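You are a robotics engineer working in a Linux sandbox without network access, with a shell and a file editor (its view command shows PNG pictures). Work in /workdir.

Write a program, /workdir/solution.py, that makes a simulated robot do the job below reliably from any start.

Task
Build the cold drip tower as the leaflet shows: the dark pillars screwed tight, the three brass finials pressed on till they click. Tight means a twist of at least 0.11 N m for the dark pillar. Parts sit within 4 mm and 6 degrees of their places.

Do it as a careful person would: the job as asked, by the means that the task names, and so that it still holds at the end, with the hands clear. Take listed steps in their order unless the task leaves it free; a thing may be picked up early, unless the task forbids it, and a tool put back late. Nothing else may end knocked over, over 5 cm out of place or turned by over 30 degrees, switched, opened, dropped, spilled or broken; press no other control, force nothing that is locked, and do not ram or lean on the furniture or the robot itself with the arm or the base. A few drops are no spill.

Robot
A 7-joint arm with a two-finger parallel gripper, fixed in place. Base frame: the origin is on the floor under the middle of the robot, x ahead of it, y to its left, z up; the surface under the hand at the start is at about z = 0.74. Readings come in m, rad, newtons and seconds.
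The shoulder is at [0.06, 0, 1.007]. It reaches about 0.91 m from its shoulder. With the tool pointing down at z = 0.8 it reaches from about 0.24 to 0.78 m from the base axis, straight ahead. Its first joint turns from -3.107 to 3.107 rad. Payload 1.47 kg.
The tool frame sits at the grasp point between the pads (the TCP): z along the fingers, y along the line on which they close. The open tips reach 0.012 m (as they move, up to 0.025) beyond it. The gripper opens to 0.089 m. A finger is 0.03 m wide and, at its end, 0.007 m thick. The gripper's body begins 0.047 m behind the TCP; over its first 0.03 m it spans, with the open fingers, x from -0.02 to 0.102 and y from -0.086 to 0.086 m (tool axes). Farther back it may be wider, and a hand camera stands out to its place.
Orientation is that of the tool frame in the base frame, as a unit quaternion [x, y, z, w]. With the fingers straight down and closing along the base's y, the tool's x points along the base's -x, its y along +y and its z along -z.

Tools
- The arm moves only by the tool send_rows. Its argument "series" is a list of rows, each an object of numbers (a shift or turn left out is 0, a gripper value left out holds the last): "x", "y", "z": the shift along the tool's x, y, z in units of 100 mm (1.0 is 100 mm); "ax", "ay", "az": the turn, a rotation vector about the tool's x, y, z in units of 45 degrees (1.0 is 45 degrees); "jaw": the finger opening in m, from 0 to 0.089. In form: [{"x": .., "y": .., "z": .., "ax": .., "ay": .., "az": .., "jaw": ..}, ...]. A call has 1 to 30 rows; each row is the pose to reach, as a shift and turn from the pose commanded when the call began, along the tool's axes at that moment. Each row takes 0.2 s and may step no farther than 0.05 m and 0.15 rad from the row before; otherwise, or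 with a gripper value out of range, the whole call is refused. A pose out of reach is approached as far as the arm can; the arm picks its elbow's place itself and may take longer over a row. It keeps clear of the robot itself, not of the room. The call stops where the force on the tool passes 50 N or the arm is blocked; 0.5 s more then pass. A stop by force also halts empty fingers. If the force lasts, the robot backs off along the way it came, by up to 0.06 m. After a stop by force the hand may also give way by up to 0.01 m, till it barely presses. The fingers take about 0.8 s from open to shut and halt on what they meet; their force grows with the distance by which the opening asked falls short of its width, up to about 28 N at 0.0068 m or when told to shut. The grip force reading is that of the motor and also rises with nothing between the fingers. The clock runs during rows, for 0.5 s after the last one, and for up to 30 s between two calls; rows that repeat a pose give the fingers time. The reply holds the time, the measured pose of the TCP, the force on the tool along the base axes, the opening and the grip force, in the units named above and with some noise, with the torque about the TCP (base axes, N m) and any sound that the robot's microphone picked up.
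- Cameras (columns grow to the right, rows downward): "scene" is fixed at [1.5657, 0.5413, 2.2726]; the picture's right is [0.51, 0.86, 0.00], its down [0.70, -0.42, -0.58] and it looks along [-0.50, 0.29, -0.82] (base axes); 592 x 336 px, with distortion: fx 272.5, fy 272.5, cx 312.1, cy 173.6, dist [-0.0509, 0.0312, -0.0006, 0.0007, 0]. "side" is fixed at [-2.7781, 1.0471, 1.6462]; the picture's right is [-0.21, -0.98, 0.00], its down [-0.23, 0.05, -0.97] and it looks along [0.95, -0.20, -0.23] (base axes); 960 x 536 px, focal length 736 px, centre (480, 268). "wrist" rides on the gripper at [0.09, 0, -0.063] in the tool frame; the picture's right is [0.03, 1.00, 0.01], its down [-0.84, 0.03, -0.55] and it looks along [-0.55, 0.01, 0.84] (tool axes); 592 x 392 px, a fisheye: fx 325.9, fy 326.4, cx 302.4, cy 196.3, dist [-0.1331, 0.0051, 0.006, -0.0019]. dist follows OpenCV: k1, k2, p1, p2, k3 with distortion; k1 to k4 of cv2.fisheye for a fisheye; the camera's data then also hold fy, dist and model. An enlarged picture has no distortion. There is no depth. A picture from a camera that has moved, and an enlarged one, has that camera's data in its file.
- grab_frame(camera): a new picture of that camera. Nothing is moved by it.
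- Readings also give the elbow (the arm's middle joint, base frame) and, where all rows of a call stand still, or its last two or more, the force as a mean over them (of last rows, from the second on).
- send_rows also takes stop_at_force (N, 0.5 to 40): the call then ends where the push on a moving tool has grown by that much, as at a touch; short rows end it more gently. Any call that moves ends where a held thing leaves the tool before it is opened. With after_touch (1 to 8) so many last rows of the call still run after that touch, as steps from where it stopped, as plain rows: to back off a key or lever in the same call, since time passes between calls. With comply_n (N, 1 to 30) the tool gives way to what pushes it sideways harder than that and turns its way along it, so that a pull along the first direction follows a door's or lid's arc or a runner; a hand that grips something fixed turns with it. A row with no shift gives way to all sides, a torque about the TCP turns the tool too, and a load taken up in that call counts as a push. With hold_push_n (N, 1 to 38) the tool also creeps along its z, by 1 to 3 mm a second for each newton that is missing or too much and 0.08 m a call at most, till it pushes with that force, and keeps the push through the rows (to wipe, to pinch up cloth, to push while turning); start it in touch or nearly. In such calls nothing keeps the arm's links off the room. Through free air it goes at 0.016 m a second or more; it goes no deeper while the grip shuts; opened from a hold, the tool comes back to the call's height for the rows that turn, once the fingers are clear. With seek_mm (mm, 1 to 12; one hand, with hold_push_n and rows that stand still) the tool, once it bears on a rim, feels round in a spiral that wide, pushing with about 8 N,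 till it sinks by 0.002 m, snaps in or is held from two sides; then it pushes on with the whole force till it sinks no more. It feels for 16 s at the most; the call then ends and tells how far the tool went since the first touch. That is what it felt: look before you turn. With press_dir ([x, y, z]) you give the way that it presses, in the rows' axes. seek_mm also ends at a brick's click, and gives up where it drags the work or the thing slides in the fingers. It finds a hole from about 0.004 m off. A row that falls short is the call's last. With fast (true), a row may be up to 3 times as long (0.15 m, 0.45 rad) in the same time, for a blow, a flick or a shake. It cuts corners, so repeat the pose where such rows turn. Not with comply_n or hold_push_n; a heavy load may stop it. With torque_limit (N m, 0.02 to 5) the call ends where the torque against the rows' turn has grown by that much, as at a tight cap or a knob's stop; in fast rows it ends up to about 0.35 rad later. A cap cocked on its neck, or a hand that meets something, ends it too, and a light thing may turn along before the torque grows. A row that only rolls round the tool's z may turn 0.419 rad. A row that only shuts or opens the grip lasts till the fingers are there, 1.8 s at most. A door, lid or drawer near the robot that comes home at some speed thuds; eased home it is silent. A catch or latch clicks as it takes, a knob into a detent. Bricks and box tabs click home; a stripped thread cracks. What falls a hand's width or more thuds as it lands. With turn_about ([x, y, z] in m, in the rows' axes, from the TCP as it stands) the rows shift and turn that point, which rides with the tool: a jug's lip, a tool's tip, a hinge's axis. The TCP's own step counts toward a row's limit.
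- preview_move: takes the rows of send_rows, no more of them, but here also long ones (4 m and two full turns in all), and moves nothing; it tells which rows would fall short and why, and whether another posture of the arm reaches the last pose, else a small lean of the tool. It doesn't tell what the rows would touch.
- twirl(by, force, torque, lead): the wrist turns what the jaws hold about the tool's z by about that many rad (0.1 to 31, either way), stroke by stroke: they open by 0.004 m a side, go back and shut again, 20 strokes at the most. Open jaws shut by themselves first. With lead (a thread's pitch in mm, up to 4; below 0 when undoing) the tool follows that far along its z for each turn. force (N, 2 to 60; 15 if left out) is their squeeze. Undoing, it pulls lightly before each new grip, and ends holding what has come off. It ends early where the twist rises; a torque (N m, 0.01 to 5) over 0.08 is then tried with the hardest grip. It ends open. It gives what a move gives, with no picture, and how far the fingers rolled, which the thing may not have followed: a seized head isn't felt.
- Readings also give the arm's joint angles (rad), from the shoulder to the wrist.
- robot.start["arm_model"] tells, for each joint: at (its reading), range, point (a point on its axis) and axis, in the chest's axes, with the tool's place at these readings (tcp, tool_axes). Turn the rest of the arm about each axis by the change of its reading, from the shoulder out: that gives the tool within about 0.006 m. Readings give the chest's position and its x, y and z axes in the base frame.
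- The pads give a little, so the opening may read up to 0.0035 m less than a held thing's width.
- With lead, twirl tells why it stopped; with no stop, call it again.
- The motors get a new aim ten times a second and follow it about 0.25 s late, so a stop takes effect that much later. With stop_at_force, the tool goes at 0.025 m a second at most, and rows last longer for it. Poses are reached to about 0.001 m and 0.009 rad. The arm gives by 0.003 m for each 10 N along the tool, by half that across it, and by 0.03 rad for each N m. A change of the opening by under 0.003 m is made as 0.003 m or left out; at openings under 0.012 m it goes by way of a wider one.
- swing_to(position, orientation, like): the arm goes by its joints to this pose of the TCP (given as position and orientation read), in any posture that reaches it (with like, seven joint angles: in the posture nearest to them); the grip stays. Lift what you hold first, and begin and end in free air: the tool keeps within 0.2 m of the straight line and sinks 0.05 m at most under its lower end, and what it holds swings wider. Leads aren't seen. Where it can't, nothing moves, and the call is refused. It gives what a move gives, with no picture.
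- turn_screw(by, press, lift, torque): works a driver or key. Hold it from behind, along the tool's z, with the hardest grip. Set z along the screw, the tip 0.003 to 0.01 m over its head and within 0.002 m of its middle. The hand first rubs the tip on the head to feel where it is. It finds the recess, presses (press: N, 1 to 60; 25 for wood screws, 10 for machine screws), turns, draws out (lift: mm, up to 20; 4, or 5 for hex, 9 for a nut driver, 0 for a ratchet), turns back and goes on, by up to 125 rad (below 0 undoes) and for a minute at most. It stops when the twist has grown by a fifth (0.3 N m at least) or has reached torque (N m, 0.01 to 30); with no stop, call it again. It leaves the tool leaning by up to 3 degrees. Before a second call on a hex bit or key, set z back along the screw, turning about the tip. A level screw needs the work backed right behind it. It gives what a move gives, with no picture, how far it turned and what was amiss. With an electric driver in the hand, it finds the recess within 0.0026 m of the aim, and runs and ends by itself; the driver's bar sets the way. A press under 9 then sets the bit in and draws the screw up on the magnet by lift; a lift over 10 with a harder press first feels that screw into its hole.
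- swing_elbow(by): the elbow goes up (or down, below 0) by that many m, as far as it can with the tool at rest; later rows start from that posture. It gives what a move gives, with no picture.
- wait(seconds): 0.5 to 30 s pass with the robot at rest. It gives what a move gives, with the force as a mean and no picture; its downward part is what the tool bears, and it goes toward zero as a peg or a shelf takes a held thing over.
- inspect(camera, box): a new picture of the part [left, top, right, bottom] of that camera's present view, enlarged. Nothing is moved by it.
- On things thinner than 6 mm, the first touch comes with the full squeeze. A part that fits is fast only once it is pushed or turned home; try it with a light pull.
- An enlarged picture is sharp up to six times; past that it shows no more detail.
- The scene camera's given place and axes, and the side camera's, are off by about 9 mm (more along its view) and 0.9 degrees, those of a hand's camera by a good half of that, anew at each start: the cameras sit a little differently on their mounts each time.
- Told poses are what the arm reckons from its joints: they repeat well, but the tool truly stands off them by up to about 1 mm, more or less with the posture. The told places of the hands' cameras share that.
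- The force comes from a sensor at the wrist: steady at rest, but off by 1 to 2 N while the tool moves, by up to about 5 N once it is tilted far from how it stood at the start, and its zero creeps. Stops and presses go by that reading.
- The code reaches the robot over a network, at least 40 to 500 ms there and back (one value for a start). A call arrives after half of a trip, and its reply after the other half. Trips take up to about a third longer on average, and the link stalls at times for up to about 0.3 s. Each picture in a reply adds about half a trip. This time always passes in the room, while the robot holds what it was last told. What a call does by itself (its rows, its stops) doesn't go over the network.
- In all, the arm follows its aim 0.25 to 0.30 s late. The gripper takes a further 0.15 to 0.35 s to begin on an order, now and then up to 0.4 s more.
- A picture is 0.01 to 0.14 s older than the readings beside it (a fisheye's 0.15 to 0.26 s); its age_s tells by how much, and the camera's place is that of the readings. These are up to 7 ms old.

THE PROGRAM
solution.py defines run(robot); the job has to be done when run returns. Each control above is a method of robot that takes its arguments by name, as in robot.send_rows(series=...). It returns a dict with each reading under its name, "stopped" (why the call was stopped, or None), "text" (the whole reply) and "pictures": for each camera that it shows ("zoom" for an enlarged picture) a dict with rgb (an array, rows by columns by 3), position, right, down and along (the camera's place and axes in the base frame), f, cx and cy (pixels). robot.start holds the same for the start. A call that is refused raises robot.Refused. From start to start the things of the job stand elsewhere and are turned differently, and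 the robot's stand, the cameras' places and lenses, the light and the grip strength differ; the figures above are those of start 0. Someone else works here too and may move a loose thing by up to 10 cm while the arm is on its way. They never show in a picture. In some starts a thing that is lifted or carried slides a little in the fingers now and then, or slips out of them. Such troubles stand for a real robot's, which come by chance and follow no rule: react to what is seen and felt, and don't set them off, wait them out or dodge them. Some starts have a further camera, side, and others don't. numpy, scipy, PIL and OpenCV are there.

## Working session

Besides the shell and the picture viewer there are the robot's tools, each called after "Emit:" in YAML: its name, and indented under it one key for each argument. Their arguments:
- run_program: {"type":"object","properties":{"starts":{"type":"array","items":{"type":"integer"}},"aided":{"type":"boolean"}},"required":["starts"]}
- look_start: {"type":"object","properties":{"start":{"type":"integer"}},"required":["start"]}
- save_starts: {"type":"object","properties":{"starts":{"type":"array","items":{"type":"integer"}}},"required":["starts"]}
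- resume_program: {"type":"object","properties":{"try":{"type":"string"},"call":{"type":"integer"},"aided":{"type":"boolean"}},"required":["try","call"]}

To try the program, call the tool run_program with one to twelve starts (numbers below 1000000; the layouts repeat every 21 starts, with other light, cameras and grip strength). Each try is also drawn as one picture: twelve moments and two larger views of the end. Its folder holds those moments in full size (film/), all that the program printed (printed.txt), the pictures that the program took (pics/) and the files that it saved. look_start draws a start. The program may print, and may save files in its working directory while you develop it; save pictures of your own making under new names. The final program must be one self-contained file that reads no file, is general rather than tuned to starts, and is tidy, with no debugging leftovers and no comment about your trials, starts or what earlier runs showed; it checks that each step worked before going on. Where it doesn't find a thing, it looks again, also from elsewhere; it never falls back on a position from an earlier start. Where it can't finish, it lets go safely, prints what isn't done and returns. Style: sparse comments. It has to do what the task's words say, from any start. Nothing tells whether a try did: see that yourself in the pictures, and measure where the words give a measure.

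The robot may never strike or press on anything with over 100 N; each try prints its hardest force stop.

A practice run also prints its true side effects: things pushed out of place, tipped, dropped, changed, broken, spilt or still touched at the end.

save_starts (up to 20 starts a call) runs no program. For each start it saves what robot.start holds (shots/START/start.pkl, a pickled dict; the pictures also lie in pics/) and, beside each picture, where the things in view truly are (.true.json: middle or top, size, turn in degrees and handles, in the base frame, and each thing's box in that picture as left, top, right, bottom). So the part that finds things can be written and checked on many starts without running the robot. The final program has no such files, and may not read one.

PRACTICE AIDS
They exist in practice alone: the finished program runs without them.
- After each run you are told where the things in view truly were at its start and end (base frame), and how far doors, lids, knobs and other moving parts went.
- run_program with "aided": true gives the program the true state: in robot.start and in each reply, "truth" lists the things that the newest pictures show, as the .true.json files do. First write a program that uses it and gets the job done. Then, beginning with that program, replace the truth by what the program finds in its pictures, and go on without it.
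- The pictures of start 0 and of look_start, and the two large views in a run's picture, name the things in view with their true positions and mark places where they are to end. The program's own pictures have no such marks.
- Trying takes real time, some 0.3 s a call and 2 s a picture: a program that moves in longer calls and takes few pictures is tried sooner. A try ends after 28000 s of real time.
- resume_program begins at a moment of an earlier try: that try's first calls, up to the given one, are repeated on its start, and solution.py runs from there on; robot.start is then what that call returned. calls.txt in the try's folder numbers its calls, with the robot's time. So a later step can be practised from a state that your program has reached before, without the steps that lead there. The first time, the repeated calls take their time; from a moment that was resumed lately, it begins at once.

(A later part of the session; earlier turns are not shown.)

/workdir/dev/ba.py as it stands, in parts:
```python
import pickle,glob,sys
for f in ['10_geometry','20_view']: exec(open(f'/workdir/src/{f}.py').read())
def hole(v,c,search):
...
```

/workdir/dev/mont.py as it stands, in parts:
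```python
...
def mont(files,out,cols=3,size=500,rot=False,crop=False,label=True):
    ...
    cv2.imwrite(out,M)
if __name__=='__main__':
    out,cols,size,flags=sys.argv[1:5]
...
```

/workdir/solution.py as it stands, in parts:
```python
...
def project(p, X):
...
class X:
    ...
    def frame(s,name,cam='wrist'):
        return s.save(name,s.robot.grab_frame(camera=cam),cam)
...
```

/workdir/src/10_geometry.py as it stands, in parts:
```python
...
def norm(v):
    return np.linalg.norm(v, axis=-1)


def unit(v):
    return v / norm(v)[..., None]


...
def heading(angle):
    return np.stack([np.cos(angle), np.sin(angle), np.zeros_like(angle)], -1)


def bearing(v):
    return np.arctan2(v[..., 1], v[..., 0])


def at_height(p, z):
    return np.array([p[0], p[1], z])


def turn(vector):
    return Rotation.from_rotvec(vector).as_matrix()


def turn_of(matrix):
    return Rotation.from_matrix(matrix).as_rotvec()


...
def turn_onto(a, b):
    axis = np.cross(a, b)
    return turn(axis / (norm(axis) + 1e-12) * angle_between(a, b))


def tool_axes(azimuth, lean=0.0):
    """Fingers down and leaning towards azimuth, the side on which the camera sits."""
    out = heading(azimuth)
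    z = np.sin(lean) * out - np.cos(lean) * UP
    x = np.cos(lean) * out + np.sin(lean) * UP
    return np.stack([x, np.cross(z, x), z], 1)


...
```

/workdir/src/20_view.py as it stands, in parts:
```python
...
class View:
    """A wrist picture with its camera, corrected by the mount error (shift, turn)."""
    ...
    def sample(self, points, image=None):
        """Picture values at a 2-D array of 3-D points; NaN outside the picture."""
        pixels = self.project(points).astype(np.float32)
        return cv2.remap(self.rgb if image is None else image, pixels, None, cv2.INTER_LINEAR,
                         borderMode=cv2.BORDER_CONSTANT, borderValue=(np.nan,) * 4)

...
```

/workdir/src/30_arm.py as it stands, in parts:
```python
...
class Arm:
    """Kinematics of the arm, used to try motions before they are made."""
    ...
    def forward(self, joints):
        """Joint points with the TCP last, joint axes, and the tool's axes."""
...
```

Emit:
run_program:
  starts: [3]
  aided: true

```text
start 3: the program ran to its end; ended at 12 s after 19 calls; force stops 0; side effects: none; picture: runs/009_start3/film.png
truly, at the start (base frame, m): tower base middle [0.601, 0.195, 0.768], turned -63.0 degrees; glass carafe middle [0.488, -0.093, 0.799], turned -4.0 degrees; round shelf middle [0.304, 0.271, 0.77], turned -87.0 degrees; round shelf middle [0.476, 0.362, 0.77], turned -7.0 degrees; glass tube middle [0.357, 0.091, 0.795], turned -173.0 degrees; coffee basket middle [0.485, 0.112, 0.787], turned 30.0 degrees; pale pillar middle [0.723, 0.031, 0.852], turned -143.0 degrees; pale pillar middle [0.74, -0.003, 0.852], turned 57.0 degrees; pale pillar middle [0.807, -0.063, 0.852], turned -152.0 degrees; brass drip cup middle [0.82,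 -0.137, 0.802], turned -23.0 degrees; glass globe middle [0.093, 0.408, 0.805], turned 148.0 degrees; globe cover middle [0.249, 0.524, 0.767], turned 25.0 degrees; dark pillar middle [0.658, 0.01, 0.836], turned -87.0 degrees; dark pillar middle [0.699, -0.04, 0.836], turned -19.0 degrees; dark pillar middle [0.74, -0.09, 0.836], turned -122.0 degrees; brass finial middle [0.179, 0.394, 0.759], turned -60.0 degrees
truly, at the end (base frame, m): tower base middle [0.601, 0.195, 0.768], turned -63.0 degrees; glass carafe middle [0.488, -0.093, 0.799], turned -4.0 degrees; round shelf middle [0.304, 0.271, 0.77], turned -87.0 degrees; round shelf middle [0.476, 0.362, 0.77], turned -7.0 degrees; glass tube middle [0.357, 0.091, 0.795], turned -173.0 degrees; coffee basket middle [0.485, 0.112, 0.787], turned 30.0 degrees; pale pillar middle [0.723, 0.031, 0.852], turned -143.0 degrees; pale pillar middle [0.74, -0.003, 0.852], turned 57.0 degrees; pale pillar middle [0.807, -0.063, 0.852], turned -152.0 degrees; brass drip cup middle [0.82, -0.137, 0.802], turned -23.0 degrees; glass globe middle [0.093, 0.408, 0.805], turned 148.0 degrees; globe cover middle [0.249, 0.524, 0.767], turned 25.0 degrees; dark pillar middle [0.658, 0.01, 0.836], turned -87.0 degrees; dark pillar middle [0.699, -0.04, 0.836], turned -19.0 degrees; dark pillar middle [0.74, -0.09, 0.836], turned -122.0 degrees; brass finial middle [0.179, 0.394, 0.759], turned -60.0 degrees
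move err mm [ 0.2  0.8 -0.7] mrad [0. 0. 2.] [0.937, -0.197, -0.611, 1.531, -0.115, 1.772, -2.829] [0.2, 0.0, -0.2] [0.02, 0.02, 0.0] 0.0888 None
[0.937, -0.195, -0.611, 1.531, -0.115, 1.772, -2.829] [0.0761, -0.0301, 1.3029] 2.6
[0.937, -0.195, -0.611, 1.531, -0.115, 1.772, -2.829] [0.0749, -0.03, 1.3028] 3.6
s0_tower_base [426.45880183 341.63667048] 55.54150046241626 4.82 times; it has an f, cx and cy of its own
s1_glass_carafe [345.95856117 390.47363108] 48.68742233275562 5.50 times; it has an f, cx and cy of its own
s2_round_shelf [293.1626419 326.7216692] 47.04436628375444 5.70 times; it has an f, cx and cy of its own
s3_round_shelf [377.84467385 312.36679302] 45.703517692022956 5.86 times; it has an f, cx and cy of its own
s4_glass_tube [296.03505416 349.10246797] 42.32732563006141 6.34 times; it has an f, cx and cy of its own
s5_coffee_basket [363.94000142 348.862971  ] 42.457565612755296 6.31 times; it has an f, cx and cy of its own
s6_pale_pillar [484.92130689 334.19576696] 53.17035907960118 5.04 times; it has an f, cx and cy of its own
s7_pale_pillar [494.36517752 341.44097637] 54.43055790861135 4.92 times; it has an f, cx and cy of its own
s8_pale_pillar [533.88810463 355.23124204] 56.68585639005206 4.73 times; it has an f, cx and cy of its own
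s9_brass_drip_cup [543.92258617 401.90324079] 51.04248989888679 5.26 times; it has an f, cx and cy of its own
s10_glass_globe [217.14773402 290.94370288] 34.07540187312254 7.87 times; it has an f, cx and cy of its own
s11_globe_cover [296.83892895 290.55675887] 32.822463477668194 8.16 times; it has an f, cx and cy of its own
s12_dark_pillar [448.98698199 346.66439085] 50.00581722882533 5.36 times; it has an f, cx and cy of its own
s13_dark_pillar [471.01758134 358.07175224] 51.83059135280373 5.17 times; it has an f, cx and cy of its own
s14_dark_pillar [494.76366501 370.36738495] 53.7265368940791 4.99 times; it has an f, cx and cy of its own
s15_brass_finial [253.61772166 311.54410167] 34.55791658944472 7.76 times; it has an f, cx and cy of its own
```

```bash
cd /workdir && cat > dev/prof.py <<'EOF'
import pickle,glob,sys
for f in ['10_geometry','20_view']: exec(open(f'/workdir/src/{f}.py').read())
sys.path.insert(0,'/workdir/dev'); from mont import mont
def profile(v,foot,s,half=70,step=0.25,zc=50):
    d=unit(at_height(foot-v.origin,0)); e=np.cross(d,UP); t=np.arange(-half,half,step)*MM*s
    g=foot+UP*zc*MM*s+t[None,:,None]*e-t[:,None,None]*UP
    im=np.nan_to_num(v.sample(g))[...,::-1].astype(np.uint8).copy(); o=im.copy()
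    for k in range(-half,half,10):
        u=int((k+half)/step); cv2.line(o,(u,0),(u,9999),(255,255,255)); cv2.line(o,(0,u),(9999,u),(255,255,255))
    im=cv2.addWeighted(im,0.8,o,0.2,0)
    for k in range(-half,half,10):
        u=int((k+half)/step); cv2.putText(im,str(k),(u,10),0,0.35,(0,255,255)); cv2.putText(im,str(zc-k),(0,u),0,0.35,(0,255,255))
    return im
if __name__=='__main__':
    s=0.194/0.17; ims=[]
    for i in [1,4,5,9,10,11,12,8,15]:
        f=glob.glob(f'/workdir/runs/009_start3/s{i}_*.pkl')[0]; p=pickle.load(open(f,'rb')); t=p['truth'][i]
        v=View(p,np.array([0,0,0,float(sys.argv[1]),float(sys.argv[2]),0])); print(t['name'],np.array(t['size'])/s)
        ims.append(profile(v,at_height(t['centre'],0.749),s,zc=80 if 'pillar' in t['name'] else 50))
    mont(ims,'/tmp/a.png',3,560)
EOF
python3 dev/prof.py 0 0; head -3 runs/009_start3/printed.txt
```

```text
glass carafe [0.06835052 0.06835052 0.08675258]
glass tube [0.05257732 0.05257732 0.08061856]
coffee basket [0.05257732 0.05257732 0.06659794]
brass drip cup [0.04731959 0.04731959 0.04731959]
glass globe [0.08412371 0.07974227 0.09726804]
globe cover [0.05520619 0.05520619 0.03154639]
dark pillar [0.02015464 0.02015464 0.13319588]
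pale pillar [0.02015464 0.02015464 0.14283505]
brass finial [0.01752577 0.01752577 0.02278351]
move err mm [ 0.2  0.8 -0.7] mrad [0. 0. 2.] [0.937, -0.197, -0.611, 1.531, -0.115, 1.772, -2.829] [0.2, 0.0, -0.2] [0.02, 0.02, 0.0] 0.0888 None
[0.937, -0.195, -0.611, 1.531, -0.115, 1.772, -2.829] [0.0761, -0.0301, 1.3029] 2.6
[0.937, -0.195, -0.611, 1.531, -0.115, 1.772, -2.829] [0.0749, -0.03, 1.3028] 3.6
```

View /tmp/a.png

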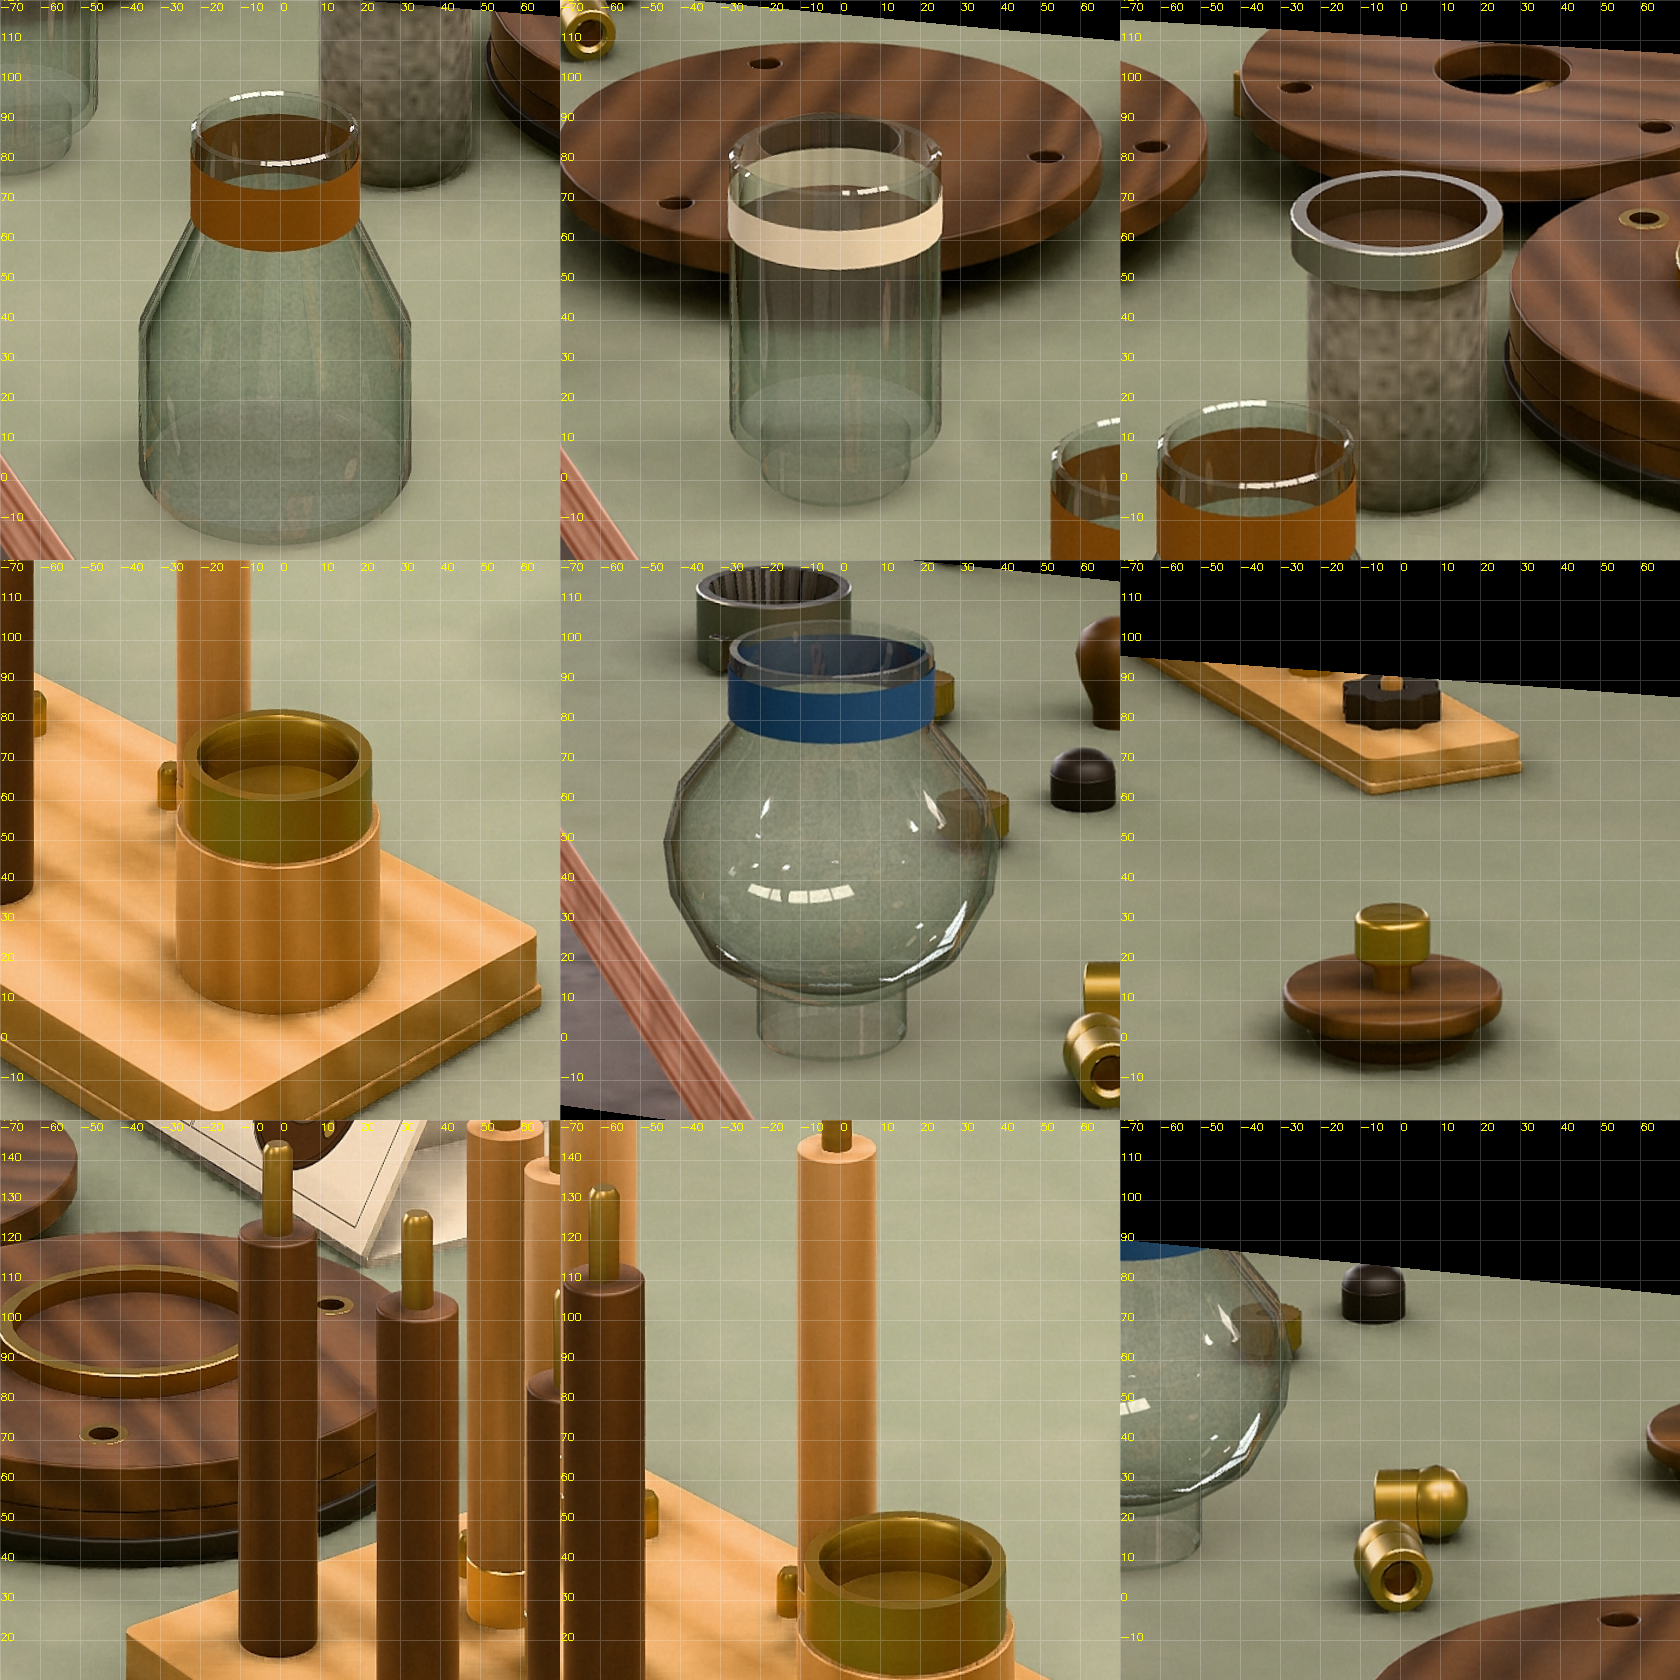

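```bash
cd /workdir && df -h . | tail -1 && cat >> src/30_arm.py <<'EOF'

    def solve(self, pose, seed=None):
        """An elbow-up posture for the pose with room to spare in every joint, or None."""
        position, axes = pose
        azimuth, _, _, roll, outward, sideways = self.to_polar(pose)
        joints = np.array([azimuth, 0.2, 0, 1.7, sideways, 1.3 - 0.5 * outward, -roll] if seed is None else seed)
        free = np.arange(7) != 2
        for _ in range(25):
            points, pivots, tool = self.forward(joints)
            error = np.r_[position - points[-1], 0.3 * turn_of(axes @ tool.T)]
            if norm(error) < 0.3 * MM:
                inside = np.all((joints > self.low + 0.12) & (joints < self.high - 0.12))
                return joints if inside and joints[3] > 0.8 and joints[5] > 0.25 else None
            jacobian = np.c_[np.cross(pivots, points[-1] - points[:7]), 0.3 * pivots][free]
            step = np.linalg.solve(jacobian @ jacobian.T + 1e-4 * np.eye(6), jacobian @ error)
            joints[free] += step / max(1, 2 * np.abs(step).max())
        return None

    def azimuth(self, point):
        return bearing(point - self.shoulder)

    def to_polar(self, pose):
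        """Azimuth, radius, height, and the tool's roll and two leans against the radial."""
        position, axes = pose
        azimuth = self.azimuth(position)
        axes = turn(-azimuth * UP) @ axes
        lean = turn_onto(-UP, axes[:, 2])
        sideways, inward, _ = turn_of(lean)
        return np.array([azimuth, norm((position - self.shoulder)[:2]), position[2],
                         bearing(lean.T @ axes[:, 0]), -inward, sideways])

    def from_polar(self, polar):
        azimuth, radius, height, roll, outward, sideways = polar
        axes = turn(azimuth * UP) @ turn([sideways, -outward, 0]) @ tool_axes(roll)
        return at_height(self.shoulder + radius * heading(azimuth), height), axes

    def balls(self, joints):
        points = self.forward(joints)[0]
        centres = np.vstack([np.linspace(points[3], points[4], 7), np.linspace(points[5], points[6], 3)])
        return np.c_[centres, np.full(len(centres), 0.06)]


def fingertip(opening):
    """How far the tips reach beyond the TCP at this opening."""
    return np.sqrt(0.055 ** 2 - (opening / 2 - 0.009) ** 2) - 0.030


def finger_balls(opening):
    half, tip = opening / 2 / MM, fingertip(opening) / MM
    finger = [(x, half + 3.5, tip - back, 4) for x in (-12, 0, 12) for back in (4, 12)]
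    finger += [(x, half + size, tip - back, size) for x in (-9, 9) for back, size in ((22, 6), (33, 8))]
    finger += [(0, half + 14, tip - 47, 15), (0, half + 25, tip - 62, 16), (0, half / 2 + 35, tip / 2 - 76, 18)]
    return np.array(finger) * MM


def hand_balls(opening):
    """The gripper with its camera as balls (x, y, z, radius) in the tool frame."""
    body = np.array([(0, 0, -67, 20), (0, 22, -105, 40), (0, -22, -105, 40), (0, 0, -145, 44), (0, 0, -195, 46),
                     (0, 0, -247, 50), (95, 0, -75, 30), (68, 0, -110, 14), (45, 0, -135, 14)]) * MM
    finger = finger_balls(opening)
    return np.vstack([finger, finger * [1, -1, 1, 1], body])


EOF
cat > dev/collect.py <<'EOF'
import pickle
def run(robot):
    arm=Arm(robot.start); st={'r':robot.start}; T=robot.start['truth']; D={'start':{k:v for k,v in robot.start.items() if k!='pictures'},'pics':{}}
    pose=lambda:(np.array(st['r']['position']),Rotation.from_quat(st['r']['orientation']).as_matrix())
    v0=View(robot.start['pictures']['wrist']); p,R=pose(); cp=R.T@(v0.origin-p); cR=R.T@v0.axes
    def go(ps,jaw=None):
        p0,R0=pose(); a,b=arm.to_polar((p0,R0)),arm.to_polar(ps)
        n=int(max(norm(ps[0]-p0)/0.035,(abs(b-a)[[0,3,4,5]]).sum()/0.13))+1
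        P=[arm.from_polar(x) for x in np.linspace(a,b,n+1)[1:]]+[ps]
        while P:
            rows=[dict(zip('x y z ax ay az'.split(),np.r_[R0.T@(p-p0)*10,turn_of(R0.T@R)*4/np.pi].tolist())) for p,R in P[:30]]
            if jaw: rows[0]['jaw']=jaw
            st['r']=robot.send_rows(series=rows); p0,R0=P[:30][-1]; P=P[30:]
        if norm(pose()[0]-ps[0])>0.003: print('short',pose()[0]-ps[0],st['r']['joint angles'],arm.solve(ps))
    def swing(ps):
        q=arm.solve(ps); st['r']=robot.swing_to(position=ps[0].tolist(),orientation=Rotation.from_matrix(ps[1]).as_quat().tolist(),like=q.tolist())
        if abs(q-st['r']['joint angles']).max()>0.1: print('swing',np.round(q,2),st['r']['joint angles'])
    def keep(n,r,k):
        p=dict(r['pictures'][k]); p['rgb']=cv2.imencode('.png',p['rgb'])[1]; D['pics'][n]=dict(p,q=st['r']['joint angles'],pose=pose(),jaw=st['r']['grip_width'],truth=r.get('truth'))
    def zoom(n,c,rad):
        p,R=pose(); v0.origin=p+R@cp; v0.axes=R@cR; u=v0.project(c); h=rad/norm(c-v0.origin)*v0.focal[0]
        keep(n,robot.inspect(camera='wrist',box=np.r_[u-h,u+h].tolist()),'zoom')
    p,R=pose(); st['r']=robot.send_rows(series=[{'z':float((p[2]-1.14)*10*k/6)} for k in range(1,7)])
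    pitch=np.arctan2(-cR[0,2],cR[2,2])
    for i,a in enumerate(np.radians(np.arange(-70,111,20))):
        R=tool_axes(a,pitch+0.05); ps=(at_height(arm.shoulder+0.52*heading(a),1.22)-R@cp,R)
        (swing if i==0 else go)(ps); keep(f'sv{i}',robot.grab_frame(camera='wrist'),'wrist')
    b=np.array(T[0]['centre'])+[0,0,0.01]; a=arm.azimuth(b); tz=T[0]['foot_top_z'][0]
    for i,(roll,lean,d,u,w) in enumerate([(0,0.4,0.40,0,-0.2),(0,0.1,0.27,0.45,-0.2),(0,0.1,0.27,-0.45,-0.2),(0,0,0.21,0,-0.1),(2.1,0,0.3,0,-0.2),(1.5,0.5,0.3,0,-0.2),(-1.5,0.5,0.3,0,-0.2),(-2.1,0,0.3,0,-0.2)]):
        R=tool_axes(a+roll,lean); ps=(b-R@cR@unit(np.array([u,w,1]))*d-R@cp,R)
        if arm.solve(ps) is None: print('no',i); continue
        (swing if i==0 else go)(ps); zoom(f'cal{i}',b,0.1)
    for i,t in sorted(enumerate(T),key=lambda e:arm.azimuth(np.array(e[1]['centre']))):
        if i==0 or t['name']=='pillar board': continue
        c=np.array(t['centre']); a=arm.azimuth(c)
        for lean in (0,0.15,0.3,0.45):
            R=tool_axes(a,lean); ps=(at_height(c,max(t['foot_top_z'][1]+0.10,tz+0.22 if t['name'].split()[1] in('pillar','cup') else tz+0.17)),R)
            if arm.solve(ps) is not None: break
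        x,y=arm.to_polar(pose()),arm.to_polar(ps)
        for m in (x,y):
            if m[2]<tz+0.215:
                m[2]=tz+0.22; m[1]=min(m[1],0.68); go(arm.from_polar(m))
        if abs(st['r']['joint angles'][2])>0.35: swing(arm.from_polar(y))
        go(ps); zoom(f'look{i}',c,max(t['size'])*0.5+0.03)
    pickle.dump(D,open('data.pkl','wb'))
EOF
cat src/[123]0*.py dev/collect.py > solution.py
```

```text
/dev/vda        252G  1.8G   80G   3% /
```

Emit:
run_program:
  starts: [2,3]
  aided: true

```text
start 2: the program crashed; ended at 46 s after 29 calls; force stops 0; side effects: none; picture: runs/010_start2/film.png
truly, at the start (base frame, m): tower base middle [0.448, 0.057, 0.762], turned -82.0 degrees; glass carafe middle [0.455, -0.345, 0.791], turned -8.0 degrees; round shelf middle [0.354, 0.228, 0.762], turned 101.0 degrees; round shelf middle [0.564, 0.258, 0.759], turned -55.0 degrees; glass tube middle [0.461, -0.149, 0.787], turned -90.0 degrees; coffee basket middle [0.507, -0.213, 0.78], turned -122.0 degrees; pale pillar middle [0.667, -0.132, 0.842], turned 77.0 degrees; pale pillar middle [0.642, -0.176, 0.842], turned 5.0 degrees; pale pillar middle [0.684, -0.216, 0.842], turned 149.0 degrees; brass drip cup middle [0.67, -0.323, 0.794], turned -50.0 degrees; glass globe middle [0.283, 0.466, 0.797], turned -90.0 degrees; globe cover middle [0.402, 0.563, 0.761], turned 73.0 degrees; dark pillar middle [0.594, -0.131, 0.826], turned 24.0 degrees; dark pillar middle [0.607, -0.191, 0.826], turned -35.0 degrees; dark pillar middle [0.621, -0.25, 0.826], turned 94.0 degrees; brass finial middle [0.51, 0.487, 0.754], turned -35.0 degrees
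truly, at the end (base frame, m): tower base middle [0.448, 0.057, 0.762], turned -82.0 degrees; glass carafe middle [0.455, -0.345, 0.791], turned -8.0 degrees; round shelf middle [0.354, 0.228, 0.762], turned 101.0 degrees; round shelf middle [0.564, 0.258, 0.759], turned -55.0 degrees; glass tube middle [0.461, -0.149, 0.787], turned -90.0 degrees; coffee basket middle [0.507, -0.213, 0.78], turned -122.0 degrees; pale pillar middle [0.667, -0.132, 0.842], turned 77.0 degrees; pale pillar middle [0.642, -0.176, 0.842], turned 5.0 degrees; pale pillar middle [0.684, -0.216, 0.842], turned 149.0 degrees; brass drip cup middle [0.67, -0.323, 0.794], turned -50.0 degrees; glass globe middle [0.283, 0.466, 0.797], turned -90.0 degrees; globe cover middle [0.402, 0.563, 0.761], turned 73.0 degrees; dark pillar middle [0.594, -0.131, 0.826], turned 24.0 degrees; dark pillar middle [0.607, -0.191, 0.826], turned -35.0 degrees; dark pillar middle [0.621, -0.25, 0.826], turned 94.0 degrees; brass finial middle [0.51, 0.487, 0.754], turned -35.0 degrees
Traceback (most recent call last):
  File "solution.py", line 235, in run
    (swing if i==0 else go)(ps); zoom(f'cal{i}',b,0.1)
                                 ~~~~^^^^^^^^^^^^^^^^^
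  File "solution.py", line 225, in zoom
    keep(n,robot.inspect(camera='wrist',box=np.r_[u-h,u+h].tolist()),'zoom')
           ~~~~~~~~~~~~~^^^^^^^^^^^^^^^^^^^^^^^^^^^^^^^^^^^^^^^^^^^^
Refused: -5.380847099909289 is not a number from 0 to 392

start 3: the program crashed; ended at 35 s after 29 calls; force stops 0; side effects: none; picture: runs/010_start3/film.png
truly, at the start (base frame, m): tower base middle [0.601, 0.195, 0.768], turned -63.0 degrees; glass carafe middle [0.488, -0.093, 0.799], turned -4.0 degrees; round shelf middle [0.304, 0.271, 0.77], turned -87.0 degrees; round shelf middle [0.476, 0.362, 0.77], turned -7.0 degrees; glass tube middle [0.357, 0.091, 0.795], turned -173.0 degrees; coffee basket middle [0.485, 0.112, 0.787], turned 30.0 degrees; pale pillar middle [0.723, 0.031, 0.852], turned -143.0 degrees; pale pillar middle [0.74, -0.003, 0.852], turned 57.0 degrees; pale pillar middle [0.807, -0.063, 0.852], turned -152.0 degrees; brass drip cup middle [0.82, -0.137, 0.802], turned -23.0 degrees; glass globe middle [0.093, 0.408, 0.805], turned 148.0 degrees; globe cover middle [0.249, 0.524, 0.767], turned 25.0 degrees; dark pillar middle [0.658, 0.01, 0.836], turned -87.0 degrees; dark pillar middle [0.699, -0.04, 0.836], turned -19.0 degrees; dark pillar middle [0.74, -0.09, 0.836], turned -122.0 degrees; brass finial middle [0.179, 0.394, 0.759], turned -60.0 degrees
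truly, at the end (base frame, m): tower base middle [0.601, 0.195, 0.768], turned -63.0 degrees; glass carafe middle [0.488, -0.093, 0.799], turned -4.0 degrees; round shelf middle [0.304, 0.271, 0.77], turned -87.0 degrees; round shelf middle [0.476, 0.362, 0.77], turned -7.0 degrees; glass tube middle [0.357, 0.091, 0.795], turned -173.0 degrees; coffee basket middle [0.485, 0.112, 0.787], turned 30.0 degrees; pale pillar middle [0.723, 0.031, 0.852], turned -143.0 degrees; pale pillar middle [0.74, -0.003, 0.852], turned 57.0 degrees; pale pillar middle [0.807, -0.063, 0.852], turned -152.0 degrees; brass drip cup middle [0.82, -0.137, 0.802], turned -23.0 degrees; glass globe middle [0.093, 0.408, 0.805], turned 148.0 degrees; globe cover middle [0.249, 0.524, 0.767], turned 25.0 degrees; dark pillar middle [0.658, 0.01, 0.836], turned -87.0 degrees; dark pillar middle [0.699, -0.04, 0.836], turned -19.0 degrees; dark pillar middle [0.74, -0.09, 0.836], turned -122.0 degrees; brass finial middle [0.179, 0.394, 0.759], turned -60.0 degrees
Traceback (most recent call last):
  File "solution.py", line 235, in run
    (swing if i==0 else go)(ps); zoom(f'cal{i}',b,0.1)
                                 ~~~~^^^^^^^^^^^^^^^^^
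  File "solution.py", line 225, in zoom
    keep(n,robot.inspect(camera='wrist',box=np.r_[u-h,u+h].tolist()),'zoom')
           ~~~~~~~~~~~~~^^^^^^^^^^^^^^^^^^^^^^^^^^^^^^^^^^^^^^^^^^^^
Refused: -0.4847612200433673 is not a number from 0 to 392
```

```bash
cd /workdir && sed -i 's/box=np.r_\[u-h,u+h\].tolist()/box=np.clip(np.r_[u-h,u+h],0,[592,392]*2).tolist()/' dev/collect.py && cat src/[123]0*.py dev/collect.py > solution.py
```

```text
(no output)
```

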